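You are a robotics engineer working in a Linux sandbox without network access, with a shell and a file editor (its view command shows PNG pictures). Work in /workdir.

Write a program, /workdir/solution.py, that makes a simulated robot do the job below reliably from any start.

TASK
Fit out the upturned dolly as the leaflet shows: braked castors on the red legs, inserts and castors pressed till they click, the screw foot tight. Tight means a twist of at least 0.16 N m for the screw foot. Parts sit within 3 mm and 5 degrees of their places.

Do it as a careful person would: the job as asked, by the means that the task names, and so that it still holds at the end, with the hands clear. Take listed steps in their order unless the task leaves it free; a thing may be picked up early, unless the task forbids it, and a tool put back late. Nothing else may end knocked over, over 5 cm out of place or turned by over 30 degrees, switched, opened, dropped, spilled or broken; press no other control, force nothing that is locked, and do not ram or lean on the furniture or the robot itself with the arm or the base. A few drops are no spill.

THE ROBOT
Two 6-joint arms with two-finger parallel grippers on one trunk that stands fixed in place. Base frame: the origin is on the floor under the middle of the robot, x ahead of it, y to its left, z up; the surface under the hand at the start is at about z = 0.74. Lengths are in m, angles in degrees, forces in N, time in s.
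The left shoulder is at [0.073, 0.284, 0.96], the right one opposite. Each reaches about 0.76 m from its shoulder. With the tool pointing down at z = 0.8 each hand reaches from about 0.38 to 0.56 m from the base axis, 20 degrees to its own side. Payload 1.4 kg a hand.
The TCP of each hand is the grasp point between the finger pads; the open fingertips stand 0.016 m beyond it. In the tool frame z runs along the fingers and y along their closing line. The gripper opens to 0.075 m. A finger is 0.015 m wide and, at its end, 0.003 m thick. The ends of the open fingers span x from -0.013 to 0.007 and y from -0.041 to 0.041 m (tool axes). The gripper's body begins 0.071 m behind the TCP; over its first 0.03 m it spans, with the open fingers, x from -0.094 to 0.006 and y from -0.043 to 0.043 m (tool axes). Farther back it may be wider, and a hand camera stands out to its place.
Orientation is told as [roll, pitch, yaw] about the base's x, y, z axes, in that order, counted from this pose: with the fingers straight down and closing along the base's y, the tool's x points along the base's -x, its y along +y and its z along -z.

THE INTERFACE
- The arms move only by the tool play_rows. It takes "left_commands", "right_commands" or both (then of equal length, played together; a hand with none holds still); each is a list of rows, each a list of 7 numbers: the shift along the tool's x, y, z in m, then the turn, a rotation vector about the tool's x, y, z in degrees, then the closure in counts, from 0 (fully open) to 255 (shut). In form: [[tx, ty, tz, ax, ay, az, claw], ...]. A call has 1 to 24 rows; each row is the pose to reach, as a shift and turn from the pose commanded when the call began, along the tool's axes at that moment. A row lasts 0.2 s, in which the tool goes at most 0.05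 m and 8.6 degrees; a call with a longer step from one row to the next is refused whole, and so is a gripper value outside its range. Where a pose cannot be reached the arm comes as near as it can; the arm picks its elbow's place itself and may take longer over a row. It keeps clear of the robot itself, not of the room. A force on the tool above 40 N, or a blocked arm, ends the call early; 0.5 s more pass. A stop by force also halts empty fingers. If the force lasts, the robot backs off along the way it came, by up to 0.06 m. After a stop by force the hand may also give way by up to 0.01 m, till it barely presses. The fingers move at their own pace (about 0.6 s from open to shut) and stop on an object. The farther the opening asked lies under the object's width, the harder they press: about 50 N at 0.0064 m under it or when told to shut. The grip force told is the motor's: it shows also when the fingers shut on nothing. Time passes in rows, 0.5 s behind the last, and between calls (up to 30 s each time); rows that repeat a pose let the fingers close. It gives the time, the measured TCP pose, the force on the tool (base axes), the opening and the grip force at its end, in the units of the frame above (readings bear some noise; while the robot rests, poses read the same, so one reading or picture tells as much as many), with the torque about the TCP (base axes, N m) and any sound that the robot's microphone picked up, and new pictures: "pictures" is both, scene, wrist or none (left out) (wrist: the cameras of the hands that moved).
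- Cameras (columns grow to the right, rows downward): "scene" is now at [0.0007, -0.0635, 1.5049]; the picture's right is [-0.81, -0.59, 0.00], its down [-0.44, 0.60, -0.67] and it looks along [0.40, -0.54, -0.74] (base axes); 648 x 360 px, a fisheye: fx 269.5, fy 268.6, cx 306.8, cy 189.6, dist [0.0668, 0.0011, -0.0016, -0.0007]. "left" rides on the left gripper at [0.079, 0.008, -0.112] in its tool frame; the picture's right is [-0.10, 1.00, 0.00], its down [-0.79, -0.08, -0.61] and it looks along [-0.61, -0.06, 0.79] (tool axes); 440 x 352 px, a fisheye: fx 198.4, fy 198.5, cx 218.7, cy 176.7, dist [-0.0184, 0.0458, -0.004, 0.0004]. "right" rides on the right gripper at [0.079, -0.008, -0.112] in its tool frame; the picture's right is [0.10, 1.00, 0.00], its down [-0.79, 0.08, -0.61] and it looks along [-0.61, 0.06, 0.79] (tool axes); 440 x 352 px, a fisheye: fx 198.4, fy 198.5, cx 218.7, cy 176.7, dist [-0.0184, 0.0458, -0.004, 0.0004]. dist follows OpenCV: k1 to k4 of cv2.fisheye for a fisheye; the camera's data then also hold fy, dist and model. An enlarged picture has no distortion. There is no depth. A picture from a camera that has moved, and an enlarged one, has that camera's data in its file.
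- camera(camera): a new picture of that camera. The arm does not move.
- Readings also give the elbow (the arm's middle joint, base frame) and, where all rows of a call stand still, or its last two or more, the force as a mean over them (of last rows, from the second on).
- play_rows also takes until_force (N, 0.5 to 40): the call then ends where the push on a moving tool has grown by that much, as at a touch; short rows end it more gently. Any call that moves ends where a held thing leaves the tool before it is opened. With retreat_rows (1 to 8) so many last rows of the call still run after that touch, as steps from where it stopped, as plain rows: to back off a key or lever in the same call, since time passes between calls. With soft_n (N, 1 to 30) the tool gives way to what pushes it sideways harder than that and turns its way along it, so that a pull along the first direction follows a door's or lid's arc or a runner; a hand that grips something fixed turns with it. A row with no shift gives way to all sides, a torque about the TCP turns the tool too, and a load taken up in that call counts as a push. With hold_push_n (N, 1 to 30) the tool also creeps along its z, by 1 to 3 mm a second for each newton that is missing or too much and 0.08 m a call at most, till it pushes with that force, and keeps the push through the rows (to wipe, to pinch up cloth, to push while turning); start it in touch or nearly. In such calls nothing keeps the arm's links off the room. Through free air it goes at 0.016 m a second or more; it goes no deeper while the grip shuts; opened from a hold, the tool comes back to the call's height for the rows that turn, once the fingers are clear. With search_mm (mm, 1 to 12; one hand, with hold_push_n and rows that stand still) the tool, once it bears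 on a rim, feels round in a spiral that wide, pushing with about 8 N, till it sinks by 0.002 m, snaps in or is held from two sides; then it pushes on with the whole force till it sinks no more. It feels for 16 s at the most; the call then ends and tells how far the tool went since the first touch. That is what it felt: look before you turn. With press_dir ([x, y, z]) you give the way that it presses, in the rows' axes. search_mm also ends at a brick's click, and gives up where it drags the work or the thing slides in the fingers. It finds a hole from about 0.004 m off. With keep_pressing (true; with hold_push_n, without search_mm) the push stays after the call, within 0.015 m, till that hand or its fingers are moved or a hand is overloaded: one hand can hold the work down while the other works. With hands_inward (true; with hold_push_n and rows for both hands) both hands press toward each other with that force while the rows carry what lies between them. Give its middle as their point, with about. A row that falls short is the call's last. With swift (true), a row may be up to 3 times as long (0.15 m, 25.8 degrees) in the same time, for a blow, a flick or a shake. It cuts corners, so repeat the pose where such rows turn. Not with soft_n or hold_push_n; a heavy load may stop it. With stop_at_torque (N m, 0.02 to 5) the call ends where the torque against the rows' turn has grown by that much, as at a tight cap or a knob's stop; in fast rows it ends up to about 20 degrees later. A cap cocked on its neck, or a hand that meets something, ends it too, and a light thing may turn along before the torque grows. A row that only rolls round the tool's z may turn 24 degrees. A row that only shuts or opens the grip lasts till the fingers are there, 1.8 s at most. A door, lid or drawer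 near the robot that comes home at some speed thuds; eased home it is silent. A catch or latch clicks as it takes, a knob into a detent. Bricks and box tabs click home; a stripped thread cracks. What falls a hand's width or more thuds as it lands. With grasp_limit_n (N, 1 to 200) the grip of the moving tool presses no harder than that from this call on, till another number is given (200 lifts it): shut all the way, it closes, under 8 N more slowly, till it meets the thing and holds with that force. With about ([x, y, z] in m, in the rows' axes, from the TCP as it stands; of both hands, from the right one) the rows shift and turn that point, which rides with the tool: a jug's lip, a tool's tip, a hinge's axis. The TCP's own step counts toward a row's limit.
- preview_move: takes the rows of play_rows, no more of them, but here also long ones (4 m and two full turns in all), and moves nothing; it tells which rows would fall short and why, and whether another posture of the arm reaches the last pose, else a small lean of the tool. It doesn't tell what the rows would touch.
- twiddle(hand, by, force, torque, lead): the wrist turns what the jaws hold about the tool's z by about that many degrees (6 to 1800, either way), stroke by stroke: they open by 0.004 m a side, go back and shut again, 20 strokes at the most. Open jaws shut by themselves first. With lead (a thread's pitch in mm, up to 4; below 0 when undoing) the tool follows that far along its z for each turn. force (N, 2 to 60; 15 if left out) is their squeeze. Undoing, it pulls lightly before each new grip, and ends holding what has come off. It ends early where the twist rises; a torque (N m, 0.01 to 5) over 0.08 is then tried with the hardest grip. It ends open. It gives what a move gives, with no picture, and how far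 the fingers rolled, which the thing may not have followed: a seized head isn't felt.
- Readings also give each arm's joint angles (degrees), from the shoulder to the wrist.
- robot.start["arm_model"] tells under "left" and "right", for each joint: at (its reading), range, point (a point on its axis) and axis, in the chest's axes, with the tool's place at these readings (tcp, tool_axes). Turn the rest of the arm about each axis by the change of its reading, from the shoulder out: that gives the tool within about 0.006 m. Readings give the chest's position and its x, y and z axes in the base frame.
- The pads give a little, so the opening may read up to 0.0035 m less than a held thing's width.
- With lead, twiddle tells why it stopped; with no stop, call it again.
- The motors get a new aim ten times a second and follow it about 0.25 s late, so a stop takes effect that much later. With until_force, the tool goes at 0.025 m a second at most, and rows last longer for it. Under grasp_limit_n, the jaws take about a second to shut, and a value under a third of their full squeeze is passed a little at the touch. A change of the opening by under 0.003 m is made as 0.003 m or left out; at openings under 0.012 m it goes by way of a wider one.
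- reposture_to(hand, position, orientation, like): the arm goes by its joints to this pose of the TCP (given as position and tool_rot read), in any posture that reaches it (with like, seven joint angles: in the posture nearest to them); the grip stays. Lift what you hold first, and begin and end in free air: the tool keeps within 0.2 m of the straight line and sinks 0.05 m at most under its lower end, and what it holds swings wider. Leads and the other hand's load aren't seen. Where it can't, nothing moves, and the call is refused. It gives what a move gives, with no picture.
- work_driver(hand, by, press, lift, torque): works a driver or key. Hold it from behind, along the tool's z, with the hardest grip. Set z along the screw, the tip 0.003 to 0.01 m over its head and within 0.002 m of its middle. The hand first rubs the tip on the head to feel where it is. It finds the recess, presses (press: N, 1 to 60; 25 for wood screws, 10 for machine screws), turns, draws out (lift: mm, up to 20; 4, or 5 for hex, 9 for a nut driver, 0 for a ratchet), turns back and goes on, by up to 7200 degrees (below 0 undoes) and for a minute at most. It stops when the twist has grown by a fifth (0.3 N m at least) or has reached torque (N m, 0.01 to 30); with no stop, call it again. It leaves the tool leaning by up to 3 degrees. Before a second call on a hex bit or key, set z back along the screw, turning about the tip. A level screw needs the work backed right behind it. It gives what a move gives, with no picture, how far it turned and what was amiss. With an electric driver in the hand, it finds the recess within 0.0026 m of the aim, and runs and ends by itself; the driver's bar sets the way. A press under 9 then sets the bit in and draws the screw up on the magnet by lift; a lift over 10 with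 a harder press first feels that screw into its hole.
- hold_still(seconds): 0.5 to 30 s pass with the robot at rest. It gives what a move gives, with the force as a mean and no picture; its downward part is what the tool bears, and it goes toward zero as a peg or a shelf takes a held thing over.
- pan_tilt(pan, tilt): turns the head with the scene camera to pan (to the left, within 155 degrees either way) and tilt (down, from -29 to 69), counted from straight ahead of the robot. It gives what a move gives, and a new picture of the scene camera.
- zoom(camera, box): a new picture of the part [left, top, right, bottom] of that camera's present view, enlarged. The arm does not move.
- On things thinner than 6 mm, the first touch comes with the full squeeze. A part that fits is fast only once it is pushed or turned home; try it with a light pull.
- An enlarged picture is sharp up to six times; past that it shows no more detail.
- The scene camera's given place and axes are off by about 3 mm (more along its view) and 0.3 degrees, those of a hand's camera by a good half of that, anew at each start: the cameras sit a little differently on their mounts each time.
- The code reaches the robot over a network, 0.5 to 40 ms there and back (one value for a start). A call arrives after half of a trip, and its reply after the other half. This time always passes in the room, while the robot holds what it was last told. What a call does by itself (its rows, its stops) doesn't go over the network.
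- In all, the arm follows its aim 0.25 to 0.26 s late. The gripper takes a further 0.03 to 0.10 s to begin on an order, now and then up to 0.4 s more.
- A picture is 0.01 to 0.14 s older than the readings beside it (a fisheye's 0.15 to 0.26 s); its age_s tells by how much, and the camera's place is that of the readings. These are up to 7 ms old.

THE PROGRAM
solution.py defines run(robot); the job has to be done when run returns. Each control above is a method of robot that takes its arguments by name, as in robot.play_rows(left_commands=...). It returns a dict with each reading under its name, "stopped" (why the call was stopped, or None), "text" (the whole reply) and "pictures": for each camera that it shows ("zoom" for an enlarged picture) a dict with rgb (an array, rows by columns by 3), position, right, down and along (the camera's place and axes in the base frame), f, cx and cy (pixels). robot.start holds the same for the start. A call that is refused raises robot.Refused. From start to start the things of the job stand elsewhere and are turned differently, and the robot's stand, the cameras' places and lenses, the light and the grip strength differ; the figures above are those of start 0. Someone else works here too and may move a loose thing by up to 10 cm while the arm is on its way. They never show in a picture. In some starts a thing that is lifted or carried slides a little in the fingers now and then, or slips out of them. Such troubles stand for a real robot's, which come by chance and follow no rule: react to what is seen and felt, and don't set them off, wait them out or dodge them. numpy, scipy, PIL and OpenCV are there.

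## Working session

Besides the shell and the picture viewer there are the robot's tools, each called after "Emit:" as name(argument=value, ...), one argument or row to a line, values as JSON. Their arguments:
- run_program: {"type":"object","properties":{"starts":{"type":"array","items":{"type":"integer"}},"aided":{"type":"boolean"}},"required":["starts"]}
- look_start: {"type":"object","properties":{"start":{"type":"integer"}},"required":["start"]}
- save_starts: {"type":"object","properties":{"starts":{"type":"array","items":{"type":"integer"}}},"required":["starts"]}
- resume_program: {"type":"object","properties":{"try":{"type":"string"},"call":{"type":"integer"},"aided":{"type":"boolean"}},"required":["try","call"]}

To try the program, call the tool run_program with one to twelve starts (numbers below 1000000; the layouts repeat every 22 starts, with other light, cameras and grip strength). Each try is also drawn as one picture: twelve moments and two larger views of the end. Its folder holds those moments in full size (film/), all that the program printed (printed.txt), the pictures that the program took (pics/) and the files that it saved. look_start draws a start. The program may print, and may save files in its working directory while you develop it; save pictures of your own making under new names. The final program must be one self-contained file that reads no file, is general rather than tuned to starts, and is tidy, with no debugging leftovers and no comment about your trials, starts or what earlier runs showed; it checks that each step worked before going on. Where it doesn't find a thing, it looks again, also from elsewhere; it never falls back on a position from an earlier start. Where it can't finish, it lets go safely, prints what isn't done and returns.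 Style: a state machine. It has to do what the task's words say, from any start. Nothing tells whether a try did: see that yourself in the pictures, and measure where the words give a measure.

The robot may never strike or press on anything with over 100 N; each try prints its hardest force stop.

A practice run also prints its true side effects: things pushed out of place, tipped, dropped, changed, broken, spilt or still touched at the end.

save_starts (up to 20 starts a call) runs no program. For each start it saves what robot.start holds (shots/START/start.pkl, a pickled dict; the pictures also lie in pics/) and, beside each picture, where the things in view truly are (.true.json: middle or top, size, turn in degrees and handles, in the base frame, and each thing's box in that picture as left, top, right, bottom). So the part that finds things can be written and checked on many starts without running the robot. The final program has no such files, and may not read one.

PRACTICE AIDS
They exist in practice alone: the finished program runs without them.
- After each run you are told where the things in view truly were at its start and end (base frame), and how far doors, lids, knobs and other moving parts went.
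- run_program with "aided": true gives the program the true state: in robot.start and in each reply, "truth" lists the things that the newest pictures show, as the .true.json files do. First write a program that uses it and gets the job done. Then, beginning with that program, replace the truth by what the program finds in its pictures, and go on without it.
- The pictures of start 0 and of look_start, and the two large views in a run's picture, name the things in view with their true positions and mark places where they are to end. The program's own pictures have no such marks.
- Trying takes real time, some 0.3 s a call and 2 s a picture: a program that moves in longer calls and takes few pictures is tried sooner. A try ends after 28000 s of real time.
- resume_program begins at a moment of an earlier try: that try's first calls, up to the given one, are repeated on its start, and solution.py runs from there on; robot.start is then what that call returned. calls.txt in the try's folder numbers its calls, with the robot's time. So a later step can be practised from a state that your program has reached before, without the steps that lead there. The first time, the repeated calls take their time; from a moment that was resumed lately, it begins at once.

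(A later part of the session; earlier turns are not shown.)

```bash
cd /workdir; ls; wc -l src/*; cat dev/build.sh; ls dev
```

```text
__pycache__
dev
pics
runs
shots
solution.py
src
start0
    88 src/a_geometry.py
   354 src/b_vision.py
   200 src/c_arm.py
   241 src/d_things.py
    91 src/e_space.py
   142 src/f_find.py
   190 src/g_hand.py
   219 src/h_plan.py
   151 src/i_eyes.py
   458 src/j_job.py
  2134 total
#!/bin/sh
cd /workdir; cat src/[a-y]_*.py > solution.py; for f in "$@"; do cat dev/$f >> solution.py; done; python -m py_compile solution.py && wc -l solution.py
build.sh
chk.py
dv.py
e1.py
e2.py
ed.py
g1.py
h1.py
h2.py
k1.py
k2.py
k3.py
lay.py
lib0.py
lib1.py
log.py
m1.py
m10.py
m11.py
m2.py
m3.py
m4.py
m5.py
m6.py
m7.py
m8.py
m9.py
n1.py
n10.py
n11.py
n2.py
n3.py
n4.py
n5.py
n6.py
n7.py
n8.py
n9.py
p1.py
p2.py
q1.py
q2.py
q3.py
q4.py
q5.py
q6.py
show.py
t1.py
t10.py
t11.py
t12.py
t13.py
t14.py
t15.py
t16.py
t17.py
t18.py
t2.py
t20.py
t21.py
t3.py
t4.py
t5.py
t6.py
t7.py
t8.py
t9.py
util.py
z1.py
```

```bash
cd /workdir; cat src/j_job.py
```

```text
# ---------------------------------------------------------------- the job

State = enum.Enum("State", "SURVEY CALIBRATE SEARCH CHOOSE LOOK GRASP SLIDE CARRY LAY INSERT PLUG PRESS SCREW TIGHTEN "
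                           "RELEASE CHECK POKE INSPECT RECOVER FINISH END")

HEAD_TURNS = ((-42, 58), (-25, 62), (-58, 55))
PARKING = ((230, -620, 1000, -60), (260, 0, 1000, 55))    # x, y, z in mm and yaw
# Where the hand looks at the dolly from to calibrate itself: x, y, z in mm, yaw, tilt and roll in the dolly's frame.
CALIBRATION_POSES = ((0, -30, 190, 90, 0, 0), (-30, 0, 170, 10, 5, 0), (70, 30, 160, 100, 20, 0),
                     (40, 0, 170, 170, 0, 8), (-20, 30, 150, 60, 10, -10))
# Spots on the table, in mm in the dolly's frame, that the hand's camera searches.
SEARCH_SPOTS = ((280, 0), (-300, 0), (-400, 90), (-400, -90), (320, 130), (320, -110), (0, -150), (0, 0), (0, 150))
PRESS_FORCES = (17, 22, 27, 31)    # N, tried in turn till the part clicks
NUDGE_FORCE = 4.5                  # N, for the parts that only slide home
THREAD, PITCH = 0.009, 0.0015      # length and pitch of the foot's thread
TIGHT = 0.33                       # N m as the motors tell it, which is well over 0.16 N m at the foot
SURVEYS = 6                        # most looks with the head camera
PATIENCE = 14                      # rounds without a newly filled seat before giving up


def hand_pose(x, y, z, yaw=0, tilt=0, roll=0):
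    return at(x, y, z) @ turn(Z, yaw) @ turn(Y, -tilt) @ turn(X, roll) @ pose(axes=FLIPPED)


def along(T, distance):
    """A pose moved out along its own z, the axis of a seat."""
    return T @ shift(z=distance)


class Job:
    """The state machine: each state is a method of that name, which gives the next state."""

    def __init__(self, robot):
        self.robot, self.hand = robot, Hand(robot)
        self.arm, self.bench = self.hand.arm, Bench(self.hand.arm.chest)
        self.eyes = Eyes(self.hand, self.bench)
        self.home, self.move, self.spots = None, None, []
        self.surveys = self.rounds = self.misses = self.strokes = self.pokes = 0
        self.unchecked = [seat for seat in self.bench.seats() if seat.kind is BUFFER]

    def run(self):
        state = State.SURVEY
        while state is not State.END:
            state = self.step(state)

    def step(self, state):
        try:
            return getattr(self, state.name.lower())()
        except (Trouble, self.robot.Refused) as trouble:
            print(f"{state.name.lower()}: {trouble}")
            self.rounds += 1
            return State.RECOVER if self.rounds <= PATIENCE else State.FINISH

    # ------------------------------------------------------------ getting to know the table

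    def survey(self):
        """Parks the left arm and finds the dolly, the leaflet, the rack and the parts with the head camera."""
        if self.surveys == 0:
            left = Arm(self.robot, "left")
            left.anchor()
            left.play(eased(left.aim, joint_angles(inverse(left.base) @ hand_pose(300, 380, 970))))
            self.arm.anchor()
        else:
            self.hand.travel(hand_pose(*PARKING[self.surveys % 2]), self.bench.space())
        views = self.eyes.scene_views(*HEAD_TURNS[self.surveys % len(HEAD_TURNS)])
        self.surveys += 1
        self.eyes.find_fixtures(views)
        if not all(self.bench.of(kind) for kind in (DOLLY, LEAFLET, RACK)) and self.surveys < len(HEAD_TURNS):
            return State.SURVEY
        if self.bench.dolly is None:
            return State.FINISH
        for view in views[2:]:
            self.eyes.find_parts(view, False)
        return State.CALIBRATE if self.home is None else State.SEARCH

    def calibrate(self):
        """Learns the errors of the arm and of its camera from views of the dolly and of the open fingers."""
        views = []
        for numbers in CALIBRATION_POSES:
            T = self.bench.dolly.T @ hand_pose(*numbers)
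            if self.hand.room(T) > 3 and self.bench.space().clearance(T[None], self.hand.balls())[0] > MARGIN:
                self.hand.travel(T, self.bench.space())
                views.append((self.arm.q, self.hand.zoom(carry(self.hand.tool(), (0.02, 0, 0.06)), 0.15)))
        if len(views) < 3:
            raise Trouble("too few places to see the dolly from")
        self.hand.find_fingers([view for _, view in views])
        for q, view in views:
            self.eyes.find_dolly(view, q)
        self.home = self.bench.dolly.T
        self.plan_search(carry(self.home, X))
        return State.SEARCH

    def search(self):
        """Looks with the hand's camera at every doubtful part, and over the table till none is missing."""
        doubtful = [part for part in self.bench.loose() if not part.sure]
        if not self.eyes.any_missing():
            return State.CHOOSE
        if doubtful:
            part = min(doubtful, key=lambda other: np.linalg.norm(other.middle() - self.hand.tool()[:3, 3]))
            self.look_over(part.middle(), 0.2)
            part.sure = True
        elif self.spots:
            self.look_over(self.spots.pop(0), 0.17)
        elif self.surveys < SURVEYS and self.eyes.any_missing():
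            self.plan_search(self.hand.tool()[:3, 3])
            return State.SURVEY
        else:
            return State.CHOOSE
        return State.SEARCH

    def look_over(self, point, radius):
        for T in self.hand.viewpoints(point, 0.19, self.bench.space())[:1]:
            self.hand.travel(T, self.bench.space())
            self.eyes.refresh(self.hand.zoom(point, radius))

    def plan_search(self, near):
        spots = [carry(self.home, np.array([x, y, 10]) * MM) for x, y in SEARCH_SPOTS]
        self.spots = sorted(spots, key=lambda spot: np.linalg.norm(spot - near))

    def lose(self, *parts):
        """Forgets where some parts are, to search for them from there outward."""
        self.bench.forget(parts)
        self.plan_search(parts[0].middle())
        self.spots.insert(0, np.r_[parts[0].middle()[:2], TABLE + 0.01])
        return State.SEARCH

    def choose(self):
        """Decides what to do next toward the first step of the leaflet that is not done."""
        seats = next(([seat for seat in step if not seat.done] for step in self.bench.steps
                      if not all(seat.done for seat in step)), None)
        self.rounds += 1
        self.misses = 0
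        if seats is None or self.rounds > PATIENCE:
            return State.INSPECT if seats is None else State.FINISH
        for seat in seats:
            if seat.part is not None:
                self.move = Move(0, seat.part, None, None, seat)
                return State.CHECK
        parts = self.bench.loose(seats[0].kind)
        if not parts:
            return State.FINISH
        self.move = next_move(self.hand, self.bench, seats, self.home)
        if self.move is None:
            self.rounds += 3
            return self.lose(*parts)
        return State.LOOK

    # ------------------------------------------------------------ taking and laying down

    def look(self):
        """Brings the open hand before the part and measures where it lies."""
        hand, move, part = self.hand, self.move, self.move.part
        hand.reach_for(part.T @ move.grip @ shift(z=-STAND_OFF), move.width + PLAY, self.bench.space())
        if part is self.bench.dolly:
            self.eyes.find_dolly(hand.zoom(carry(hand.tool(), (0, 0, STAND_OFF)), 0.12))
            return State.GRASP
        fit = self.eyes.relocate(part, hand.zoom(part.middle(), part.kind.radius + 0.035), 22)
        if fit is None or not fit.good(part.kind.likeness - 0.05):
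            return self.lose(part)
        distance, angle = apart(part.T @ move.grip, fit.T @ move.grip)
        part.T = fit.T
        return State.GRASP if distance < 0.008 and angle < 8 else State.CHOOSE

    def grasp(self):
        """Closes the fingers on the part and lifts it."""
        hand, move, part = self.hand, self.move, self.move.part
        hand.glide(part.T @ move.grip @ shift(z=-0.014))
        if part is not self.bench.dolly and not self.eyes.trim(part, hand.zoom(part.middle(), part.kind.radius + 0.015)):
            raise Trouble(f"the {part.kind.name} is no longer before the fingers")
        T = part.T @ move.grip
        hand.settle(T, 0.8 * MM)
        off = (inverse(T) @ hand.tool())[:3, 3]
        if np.linalg.norm(off) > 3 * MM:
            raise Trouble(f"the fingers do not get round the {part.kind.name}")
        hand.fingers(0, part.kind.squeeze)
        if not hand.has(move.width):
            raise Trouble(f"the fingers have missed the {part.kind.name}")
        if part is self.bench.dolly:
            return State.SLIDE
        self.bench.forget([part])
        hand.part, hand.hold, hand.span = part, shift(-off[0], 0, -off[2]) @ inverse(move.grip), move.width
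        hand.glide(pose(UPWARD[-1]) @ T, 0.007)
        return State.CARRY

    def slide(self):
        """Draws the dolly along the table by its crossbar."""
        hand, dolly = self.hand, self.bench.dolly
        start = hand.tool()
        goal, lead = self.move.place @ inverse(dolly.T) @ start, np.zeros(3)
        hand.creep(line_between(start, goal, 0.003))
        for _ in range(5):
            short = (goal[:3, 3] - hand.tool()[:3, 3]) * (1, 1, 0)
            if np.linalg.norm(short) < 2 * MM or np.linalg.norm(lead) > 0.03:
                break
            hand.creep(line_between(pose(lead) @ goal, pose(lead + 0.8 * short) @ goal, 0.003))
            lead = lead + 0.8 * short
        hand.model.put_dolly(pose(hand.tool()[:3, 3] - start[:3, 3]) @ dolly.T, 3, 1.5)
        self.bench.move_dolly(hand.model.dolly())
        hand.let_go(self.move.width + PLAY)
        self.eyes.find_dolly(hand.zoom(carry(hand.tool(), (0, 0, STAND_OFF)), 0.12))
        return State.CHOOSE

    def carry(self):
        """Takes the part to just before its goal, and measures it and the dolly in one picture."""
        hand, kind = self.hand, self.hand.part.kind
        for _ in range(3):
            move = self.move = Planner(hand, self.bench).onward(self.move)
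            if move is None:
                self.move = Move(0, hand.part, None, hand.span)
                raise Trouble(f"no way to put the {kind.name} anywhere")
            before = pose(way_out(kind, move.place)[-1] if move.seat else UPWARD[-1]) @ move.place
            hand.travel(before @ inverse(hand.hold), self.bench.space())
            if not hand.has(hand.span):
                raise Trouble(f"the {kind.name} has left the fingers")
            view, hold = hand.zoom(carry(before, kind.middle), 0.08 if move.seat else 0.04), hand.hold
            self.eyes.find_load(view)
            distance, angle = apart(hold, hand.hold)
            if distance < 2.5 * MM and angle < 4:
                break
        if move.seat is None:
            return State.LAY
        move.place = self.seat_as_seen(view)
        return State.PLUG if kind is BUFFER else State.INSERT

    def seat_as_seen(self, view):
        on_dolly = inverse(self.bench.dolly.T) @ self.move.place
        return self.eyes.find_dolly(view) @ on_dolly

    def lay(self):
        """Sets the part down on the table."""
        hand = self.hand
        T = self.move.place @ inverse(hand.hold)
        hand.glide(shift(z=0.006) @ T)
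        hand.creep(line_between(shift(z=0.006) @ T, shift(z=-0.002) @ T, 0.0015))
        part = hand.load()
        part.T = pose((part.T[:3, 3] - self.move.place[:3, 3]) * (1, 1, 0)) @ self.move.place
        self.bench.things.append(part)
        hand.let_go(self.move.width + PLAY)
        return State.CHOOSE

    # ------------------------------------------------------------ fitting

    def gap(self):
        """How far the held part still is from home, along its seat's axis."""
        return (inverse(self.move.place) @ self.hand.load().T)[2, 3]

    def feed(self, place, start, end, step):
        tool = inverse(self.hand.hold)
        self.hand.creep(line_between(along(place, start) @ tool, along(place, end) @ tool, step))

    def insert(self):
        """Leads a part down into its seat; where it meets the rim, it is drawn back and tried a little to one side."""
        hand, move, kind = self.hand, self.move, self.hand.part.kind
        aside = turn(Z, 135 * self.misses) @ shift(0.002) @ turn(Z, -135 * self.misses) if self.misses > 1 else I
        place, self.arm.clicked = move.place @ aside, False
        hand.settle(along(place, kind.depth + 0.004) @ inverse(hand.hold), 0.6 * MM)
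        self.feed(place, kind.depth + 0.004, kind.depth - 0.009, 0.0012)
        if self.gap() > kind.depth - 0.003:
            return self.draw_back(place)
        self.feed(move.place, kind.depth - 0.009, THREAD - 0.002 if kind is FOOT else 0, 0.002)
        if kind is FOOT:
            self.strokes = 0
            self.hand_over()
            return State.RELEASE if hand.tool()[2, 2] > -0.99 else State.SCREW
        return State.PRESS

    def plug(self):
        """Feels for the table with the buffer, which sets its height, and pushes it into the rail step by step."""
        hand, move, tool = self.hand, self.move, inverse(self.hand.hold)
        hand.glide(shift(z=0.003) @ along(move.place, BUFFER.depth + 0.007) @ tool)
        move.place = self.seat_as_seen(hand.zoom(along(move.place, -0.02)[:3, 3], 0.08))
        before = along(move.place, BUFFER.depth + 0.006)
        hand.creep(np.array([before @ tool] * 4), before[:3, 3], -3.5 * Z)
        height = np.clip(hand.load().T[2, 3] - before[2, 3], -0.002, 0.002)
        aside = np.cross(Z, before[:3, 2]) * (0, 0, 1.3, -1.3)[self.misses % 4] * MM
        move.place, force = pose(aside + Z * height) @ move.place, 0.0
        hand.settle(shift(z=0.001) @ along(move.place, BUFFER.depth + 0.004) @ tool, 0.7 * MM)
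        while self.gap() > 0.003 and force <= NUDGE_FORCE:
            gap = self.gap()
            ahead = along(move.place, max(gap - 0.0045, 0))
            hand.creep(np.array([ahead @ tool] * 2), ahead[:3, 3], -force * ahead[:3, 2])
            force += NUDGE_FORCE / 5 * (gap - self.gap() < 0.0013)
        return State.PRESS if self.gap() < BUFFER.depth - 0.006 else self.draw_back(move.place)

    def draw_back(self, place):
        self.feed(place, self.gap(), self.hand.part.kind.depth + 0.009, 0.003)
        self.misses += 1
        if self.misses > 7:
            self.move.seat = self.move.place = None
        return State.CARRY

    def push_home(self, tool):
        """Pushes along the seat's axis with the tool at a pose: lightly, or harder and harder till it clicks."""
        seat, place = self.move.seat, self.move.place
        for force in PRESS_FORCES if seat.kind.clicks else (NUDGE_FORCE,):
            if not self.arm.clicked:
                self.hand.creep(np.array([tool] * 4), place[:3, 3], -force * place[:3, 2])
        seat.fast |= self.arm.clicked

    def press(self):
        self.push_home(self.move.place @ inverse(self.hand.hold))
        self.hand_over()
        return State.RELEASE

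    def hand_over(self):
        """Counts the held part as one on the dolly from now on."""
        part, seat, gap = self.hand.part, self.move.seat, self.gap()
        part.T = self.bench.dolly.T @ along(seat.T, gap if part.kind is FOOT or gap > 0.003 else 0)
        part.seat, seat.part, self.hand.part, self.pokes = seat, part, None, 0
        self.bench.things.append(part)

    def release(self):
        self.hand.let_go(self.move.width + PLAY)
        return State.CHECK

    def knob_grips(self, start, end, step):
        """Poses of the tool on the foot's knob as it is screwed in from one yaw of the hand to another."""
        place = self.move.part.T[:3, 3]
        return np.array([pose(place + Z * PITCH * min(yaw - start, 0) / 360) @ turn(Z, yaw) @ FOOT.grips[0]
                         for yaw in np.linspace(start, end, int(abs(end - start) / step) + 2)[1:]])

    def hand_yaw(self):
        bearing = np.arctan2(*(self.move.part.T[:3, 3] - self.arm.base[:3, 3])[1::-1]) / DEG
        return bearing + wrap(heading(self.hand.tool() @ pose(axes=FLIPPED)) - bearing), bearing

    def screw(self):
        """One stroke with a grip so light that the fingers slip once the foot bears; then a look at its height."""
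        hand, seat, foot = self.hand, self.move.seat, self.move.part
        yaw, bearing = self.hand_yaw()
        if not hand.has(FOOT.widths[0]):
            hand.play(hand.joints(self.knob_grips(yaw, bearing + 100, 7.8)) + hand.bias)
            hand.fingers(0, 12)
            yaw = bearing + 100
        hand.creep(self.knob_grips(yaw, bearing - 100, 7), foot.T[:3, 3], -2 * Z)
        twist, before = self.arm.twist, (inverse(self.bench.dolly.T @ seat.T) @ foot.T)[2, 3]
        hand.fingers(FOOT.widths[0] + PLAY)
        T = self.eyes.seated(seat, hand.zoom(carry(foot.T, Z * 0.02), 0.07))
        self.strokes += 1
        if T is None or self.strokes > 20:
            raise Trouble("the foot does not screw in")
        foot.T = self.bench.dolly.T @ along(seat.T, T[2, 3])
        bears = T[2, 3] < 0.9 * MM and (twist > 0.13 or before - T[2, 3] < 0.35 * MM)
        return State.TIGHTEN if bears else State.SCREW

    def tighten(self):
        """Turns on with a firm grip, a degree at a time, till the twist is high enough."""
        hand = self.hand
        yaw, bearing = self.hand_yaw()
        hand.play(hand.joints(self.knob_grips(yaw, bearing, 7.8)) + hand.bias)
        hand.settle(self.knob_grips(bearing, bearing, 1)[0], 0.8 * MM)
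        hand.fingers(0, 32)
        for T in self.knob_grips(bearing, bearing - 16, 1):
            hand.creep(np.array([T, T]))
            if self.arm.twist > TIGHT:
                self.move.seat.fast = True
                return State.RELEASE
        hand.fingers(FOOT.widths[0] + PLAY)
        return State.SCREW

    # ------------------------------------------------------------ checking and mending

    def check(self):
        """Looks whether the part sits where it should, and whether it has clicked or is tight."""
        hand, seat = self.hand, self.move.seat
        part, kind = seat.part, seat.kind
        if kind is BUFFER or np.linalg.norm(hand.tool()[:3, 3] - part.middle()) > 0.12:
            hand.travel(self.eyes.viewpoint_for(part), self.bench.space())
        T = self.eyes.seated(seat, hand.zoom(part.middle(), 0.08))
        if T is None:
            hand.travel(self.eyes.viewpoint_for(part), self.bench.space())
            T = self.eyes.seated(seat, hand.zoom(part.middle(), 0.08))
        if T is None:
            seat.part, seat.done = None, False
            return self.lose(part)
        part.T = self.bench.dolly.T @ seat.T @ T
        distance, angle = apart(I, T @ turn(Z, -heading(T)) if kind is FOOT else T)
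        seat.done = distance < 2.2 * MM and angle < 4.5 and (seat.fast or not (kind.clicks or kind is FOOT))
        if seat.done or (seat.fast and distance < 4 * MM):
            seat.done, self.rounds = True, 0
            return State.CHOOSE
        if kind is FOOT and angle < 8:
            hand.reach_for(along(self.knob_grips(0, 0, 1)[0], -STAND_OFF), FOOT.widths[0] + PLAY, self.bench.space())
            hand.glide(self.knob_grips(0, 0, 1)[0])
            self.move.width, self.strokes = FOOT.widths[0], 0
            return State.SCREW
        if self.pokes < 3 and angle < 10 and T[2, 3] < kind.depth - 0.003:
            return State.POKE
        seat.part = part.seat = None
        return State.CHOOSE

    def poke(self):
        """Pushes a part that is not quite home with the fingertips."""
        hand, self.pokes = self.hand, self.pokes + 1
        move = Planner(hand, self.bench).poking(self.move.seat)
        if move is None:
            raise Trouble(f"no room to push the {self.move.seat.kind.name} home")
        self.move, self.arm.clicked = move, False
        gap, way = max((inverse(move.place) @ move.part.T)[2, 3], 0), way_out(move.part.kind, move.place)
        hand.reach_for(pose(way[2]) @ move.place @ move.grip, move.width, self.bench.space())
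        hand.glide(pose(way[1]) @ move.place @ move.grip)
        hand.settle(along(move.place, gap + 0.004) @ move.grip, 0.8 * MM)
        hand.creep(line_between(along(move.place, gap + 0.004) @ move.grip, move.place @ move.grip, 0.0015))
        self.push_home(move.place @ move.grip)
        move.part.T = move.place
        hand.creep(np.array([move.place @ move.grip] * 2))
        for step in way[1:]:
            hand.glide(pose(step) @ move.place @ move.grip)
        return State.CHECK

    def inspect(self):
        """The buffers are only slid in, so each gets one more look when all else is done."""
        if not self.unchecked:
            return State.FINISH
        seat, self.pokes = self.unchecked.pop(), 0
        self.move = Move(0, seat.part, None, None, seat)
        return State.CHECK

    def recover(self):
        """After a mishap: goes on with a part that is still held, or else frees the hand and looks anew."""
        hand = self.hand
        self.arm.note(self.robot.hold_still(seconds=1.0))
        self.arm.anchor()
        if hand.part is not None and hand.has(hand.span):
            seat, place = self.move.seat, self.move.place
            if seat and place is not None and apart(place, hand.load().T)[0] < seat.kind.depth + 0.003:
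                hand.glide(along(place, seat.kind.depth + 0.007) @ inverse(hand.hold), 0.004)
            hand.rise(self.bench.space())
            return State.CARRY
        dropped, hand.part = hand.part and hand.load(), None
        hand.fingers(self.arm.width + PLAY)
        hand.rise(self.bench.space())
        if dropped:
            return self.lose(dropped)
        return State.SURVEY if self.home is None else State.CHOOSE

    def finish(self):
        """Lets go of whatever is still held, takes the hand clear and tells what is not done."""
        hand = self.hand
        try:
            if hand.part is not None:
                move = Planner(hand, self.bench).onward(Move(0, hand.part, None, hand.span))
                if move is not None:
                    self.move = move
                    hand.travel(pose(UPWARD[-1]) @ move.place @ inverse(hand.hold), self.bench.space())
                    self.lay()
            hand.rise(self.bench.space())
            hand.travel(hand_pose(*PARKING[0]), self.bench.space())
        except (Trouble, self.robot.Refused) as trouble:
            print(f"finish: {trouble}")
        undone = [f"{seat.kind.name} at the {seat.where}" for seat in self.bench.seats() if not seat.done]
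        print("Not done: " + ", ".join(undone) if undone else "The dolly is fitted out.")
        return State.END


def run(robot):
    Job(robot).run()
```

```bash
cd /workdir; cat src/a_geometry.py src/c_arm.py
```

```text
import copy
import enum
import functools
import itertools

import cv2
import numpy as np
from scipy.ndimage import maximum_filter, maximum_filter1d
from scipy.spatial import ConvexHull
from scipy.spatial.transform import Rotation

MM = 0.001
DEG = np.pi / 180
X, Y, Z = np.eye(3)
TABLE = 0.74


# ---------------------------------------------------------------- rigid poses (4 x 4 matrices)

def pose(position=(0, 0, 0), axes=None):
    T = np.eye(4)
    T[:3, 3] = position
    if axes is not None:
        T[:3, :3] = axes
    return T


def shift(x=0.0, y=0.0, z=0.0):
    return pose((x, y, z))


def turn(axis, degrees):
    return pose(axes=cv2.Rodrigues(np.asarray(axis, float) * degrees * DEG)[0])


def inverse(T):
    return pose(-T[:3, :3].T @ T[:3, 3], T[:3, :3].T)


def carry(T, points):
    return np.asarray(points) @ T[:3, :3].T + T[:3, 3]


def to_pose(step):
    """The pose of a six-vector: a shift, then a rotation vector in radians."""
    return pose(step[:3], cv2.Rodrigues(np.array(step[3:], float))[0])


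def to_step(T):
    return np.r_[T[:3, 3], Rotation.from_matrix(T[:3, :3]).as_rotvec()]


def adjoint(T):
    """Turns a small step in T's frame into the same motion as a step in the outer frame."""
    axes = T[:3, :3]
    return np.block([[axes, np.cross(T[:3, 3], axes.T).T], [np.zeros((3, 3)), axes]])


def apart(A, B):
    """Distance (m) and angle (degrees) between two poses."""
    step = to_step(inverse(A) @ B)
    return np.linalg.norm(step[:3]), np.linalg.norm(step[3:]) / DEG


def heading(T):
    return np.arctan2(T[1, 0], T[0, 0]) / DEG


def wrap(angle, period=360.0):
    return (angle + period / 2) % period - period / 2


def unit(v):
    return v / np.maximum(np.linalg.norm(v, axis=-1, keepdims=True), 1e-12)


def dot(a, b):
    return np.einsum("...i,...i->...", a, b)


def squared(axes):
    u, _, v = np.linalg.svd(axes)
    return u @ v


def belief(mm, degrees):
    """Information matrix of a pose that is known to so many millimetres and degrees, axis by axis."""
    return np.diag(np.r_[np.broadcast_to(mm, 3) * MM, np.broadcast_to(degrees, 3) * DEG] ** -2.0)


# ---------------------------------------------------------------- the arm

LINKS = np.array([(0, 0, 0), (0.02, 0, 0), (0, 0, 0.264), (-0.06, 0, 0.245), (0, 0, 0.074), (0, 0, 0)])
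TOOL = np.array([0.044, 0, 0.1663])
JOINT_AXES = (2, 1, 1, 1, 0, 2)
JOINT_LOW = np.array([-148.0, -88, 2, -88, -88, -118])
JOINT_HIGH = np.array([148.0, 118, 175, 88, 88, 118])
MASSES = ((1, 1.4, (0, 0, 0.132)), (2, 1.0, (-0.03, 0, 0.122)), (3, 0.8, (0, 0, 0)), (5, 0.8, (0, 0, 0.066)))
SERVO_GIVE = 1 / (np.array([80.0, 80, 80, 10, 10, 10]) * DEG)    # degrees per N m
FRICTION = np.array([0.2, 0.5, 0.5, 0.38, 0.25, 0.3])            # degrees that a joint trails its aim
TREMOR = FRICTION * (1, 1, -1, 1, 1, 1)
FLIPPED = np.diag([-1.0, 1, -1])
OPENING = 0.075


def link_poses(q):
    """Poses of the six links and the tool in the arm's own frame, for one set of joint angles or many."""
    q = np.asarray(q, float) * DEG
    T, poses = np.eye(4), []
    for k, axis in enumerate(JOINT_AXES):
        joint = np.broadcast_to(pose(LINKS[k]), q.shape[:-1] + (4, 4)).copy()
        a, b = (axis + 1) % 3, (axis + 2) % 3
        joint[..., a, a] = joint[..., b, b] = np.cos(q[..., k])
        joint[..., b, a] = np.sin(q[..., k])
        joint[..., a, b] = -joint[..., b, a]
        T = T @ joint
        poses.append(T)
    return poses + [T @ pose(TOOL)]


def joint_angles(T):
    """Joint angles for tool poses in the arm's own frame; NaN where the arm is too short."""
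    axes = T[..., :3, :3]
    wrist = T[..., :3, 3] - axes @ TOOL
    out = unit(wrist * (1, 1, 0))
    pitch = np.arctan2(dot(axes[..., 2], out), axes[..., 2, 2]) % (2 * np.pi)
    reach = dot(wrist, out) - LINKS[1, 0] - LINKS[4, 2] * np.sin(pitch)
    rise = wrist[..., 2] - LINKS[4, 2] * np.cos(pitch)
    upper, fore = np.linalg.norm(LINKS[2:4], axis=1)
    cosine = (reach ** 2 + rise ** 2 - upper ** 2 - fore ** 2) / (2 * upper * fore)
    bend = np.arccos(np.where(np.abs(cosine) <= 1, cosine, np.nan))
    shoulder = np.arctan2(reach, rise) - np.arctan2(fore * np.sin(bend), upper + fore * np.cos(bend))
    elbow = bend + np.arctan2(-LINKS[3, 0], LINKS[3, 2])
    ahead = out * np.cos(pitch)[..., None] - Z * np.sin(pitch)[..., None]
    return np.stack([np.arctan2(out[..., 1], out[..., 0]), shoulder, elbow, pitch - shoulder - elbow,
                     -np.arcsin(np.clip(dot(axes[..., 2], np.cross(Z, out)), -1, 1)),
                     -np.arctan2(dot(axes[..., 1], ahead), dot(axes[..., 0], ahead))], -1) / DEG


def joint_room(q):
    """Degrees left to the nearest joint limit or to the outstretched elbow; negative beyond."""
    room = np.minimum(q - JOINT_LOW - (0, 0, 22, 0, 0, 0), JOINT_HIGH - q).min(-1)
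    return np.nan_to_num(room, nan=-90.0)


def joint_torques(poses, point, force, last=5):
    """Torques that a force at a point on link number last puts on the joints."""
    return np.stack([dot(poses[k][..., :3, axis], np.cross(point - poses[k][..., :3, 3], force)) * (k <= last)
                     for k, axis in enumerate(JOINT_AXES)], -1)


def weight_torques(q):
    poses = link_poses(q)
    return sum(joint_torques(poses, (poses[k] @ (*centre, 1))[..., :3], -9.81 * mass * Z, k)
               for k, mass, centre in MASSES)


def shaken(q):
    """Aims that swing round q less and less, which leaves no joint stuck to one side by its friction."""
    return [q + swing * TREMOR for swing in (1.4, -1.2, 1.0, -0.8, 0.6, 0.0)]


class Arm:
    """One arm as its motors know it: readings, and the aim that the rows are counted from."""

    def __init__(self, robot, side):
        self.robot, self.side, self.claw, self.clicked = robot, side, 0.0, False
        self.chest = pose(robot.start["chest position"], squared(np.array(robot.start["chest axes"]).T))
        self.base = self.chest @ shift(0.06, 0.3 if side == "left" else -0.3)
        self.note(robot.start)
        self.aim = self.q
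        self.mount = inverse(self.reading) @ camera_pose(robot.start["pictures"][side])

    def note(self, reply):
        self.reply = reply
        axes = Rotation.from_euler("xyz", reply[self.side + "_tool_rot"], degrees=True).as_matrix() @ FLIPPED
        self.reading = pose(reply[self.side + "_position"], axes)
        self.q = joint_angles(inverse(self.base) @ self.reading)
        self.width = reply[self.side + "_width"]
        self.twist = reply[self.side + "_ft_torque"][2]
        self.force = np.array(reply[self.side + "_ft_force"])
        self.clicked |= any(line.startswith("heard") and ("snap" in line or "click" in line)
                            for line in reply.get("text", "").splitlines())
        return reply

    def anchor(self, q=None):
        """Gives the arm an aim in absolute terms, after a call that has shifted it by an unknown amount."""
        self.aim = self.q if q is None else q
        T = self.base @ link_poses(self.aim)[-1]
        angles = Rotation.from_matrix(T[:3, :3] @ FLIPPED).as_euler("xyz", degrees=True)
        self.note(self.robot.reposture_to(hand=self.side, position=T[:3, 3].tolist(), orientation=angles.tolist()))

    def play(self, aims, **options):
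        """Plays one row for each set of joint angles, with more rows between those that lie too far apart."""
        path = [self.aim]
        for q in aims:
            distance, angle = apart(*link_poses([path[-1], q])[-1])
            path += list(np.linspace(path[-1], q, int(max(distance / 0.046, angle / 8.2)) + 2)[1:])
        for k in range(1, len(path), 21):
            part = path[k:k + 21]
            steps = [to_step(T) for T in inverse(link_poses(self.aim)[-1]) @ link_poses(part)[-1]]
            rows = [[*map(float, s[:3]), *map(float, s[3:] / DEG), self.claw] for s in steps]
            if k + 21 < len(path):
                reply = self.robot.play_rows(**{self.side + "_commands": rows}, **{**options, "pictures": "none"})
            else:
                reply = self.robot.play_rows(**{self.side + "_commands": rows}, **options)
            self.aim = part[-1]
            if self.note(reply)["stopped"]:
                break
        return self.reply


class Calibration:
    """Where the hand and its camera truly are, and the dolly: a Kalman filter fed with views of the dolly.

    The state holds the joints' zero errors and their sag under load, the errors of the arm's base and of the
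    camera's mount, and the dolly's place and heading."""

    SPREAD = np.r_[0.7, 0.6, 0.6, 2.5, 2.0, 2.5, 0.02, 0.05, 0.1, 0.4, 0.4, 0.4,
                   np.array([12, 8, 5]) * MM, np.array([0.2, 0.3, 0.05]) * DEG,
                   np.full(3, 0.6 * MM), np.full(3, 0.2 * DEG), 5 * MM, 5 * MM, 0.4]

    def __init__(self, arm):
        self.arm = arm
        self.state = np.r_[np.zeros(6), 0.05, 0.04, 0.1, 0.8, 1.2, 0.8, np.zeros(15)]
        self.doubt = np.diag(self.SPREAD ** 2)

    def put_dolly(self, T, mm, degrees):
        """Allows for the dolly having been moved to about that pose."""
        self.state[-3:] = T[0, 3], T[1, 3], heading(T)
        self.doubt[-3:, -3:] += np.diag([mm * MM, mm * MM, degrees]) ** 2

    def base(self, state=None):
        return self.arm.base @ to_pose((self.state if state is None else state)[12:18])

    def links(self, q, state=None):
        state = self.state if state is None else state
        return [self.base(state) @ T for T in link_poses(q + state[:6] + state[6:12] * weight_torques(q))]

    def tool(self, q=None, state=None):
        return self.links(self.arm.q if q is None else q, state)[-1]

    def mount(self, state=None):
        return self.arm.mount @ to_pose((self.state if state is None else state)[18:24])

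    def camera(self, q=None, state=None):
        return self.tool(q, state) @ self.mount(state)

    def dolly(self, state=None):
        x, y, angle = (self.state if state is None else state)[-3:]
        return shift(x, y, TABLE) @ turn(Z, angle)

    def joints(self, T):
        """The readings at which the tool truly has these poses."""
        true = q = joint_angles(inverse(self.base()) @ T)
        for _ in range(2):
            q = true - self.state[:6] - self.state[6:12] * weight_torques(q)
        return q

    def _slopes(self, q, state):
        """How a view's pose of the dolly changes with the state, and the scatter that the state leaves open."""
        nudges = np.diag(self.SPREAD * 1e-3)
        back = inverse(self.dolly(state)) @ self.camera(q, state)
        slopes = np.column_stack([to_step(back @ inverse(self.camera(q, state + n)) @ self.dolly(state + n))
                                  for n in nudges]) / nudges.diagonal()
        lever = adjoint(back @ inverse(self.mount()))
        return slopes, lever @ np.linalg.inv(belief(0.4, 0.12)) @ lever.T

    def dolly_belief(self, q):
        slopes, scatter = self._slopes(q, self.state)
        return np.linalg.inv(slopes @ self.doubt @ slopes.T + scatter)

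    def surprise(self, q, seen, information):
        """How far a view's pose of the dolly lies off the expected one, in squared standard deviations."""
        miss = to_step(inverse(self.dolly()) @ self.camera(q) @ seen)
        spread = np.linalg.inv(self.dolly_belief(q)) + np.linalg.inv(information / 4 + belief(50, 20))
        return miss @ np.linalg.solve(spread, miss)

    def learn(self, q, seen, information):
        """Takes in the dolly's pose as the camera saw it at the readings q."""
        state = self.state
        for _ in range(3):
            slopes, scatter = self._slopes(q, state)
            scatter = scatter + np.linalg.inv(information / 4 + belief(50, 20))
            gain = self.doubt @ slopes.T @ np.linalg.inv(slopes @ self.doubt @ slopes.T + scatter)
            miss = to_step(inverse(self.dolly(state)) @ self.camera(q, state) @ seen)
            state = self.state + gain @ (miss + slopes @ (state - self.state))
        self.state, self.doubt = state, self.doubt - gain @ slopes @ self.doubt
```

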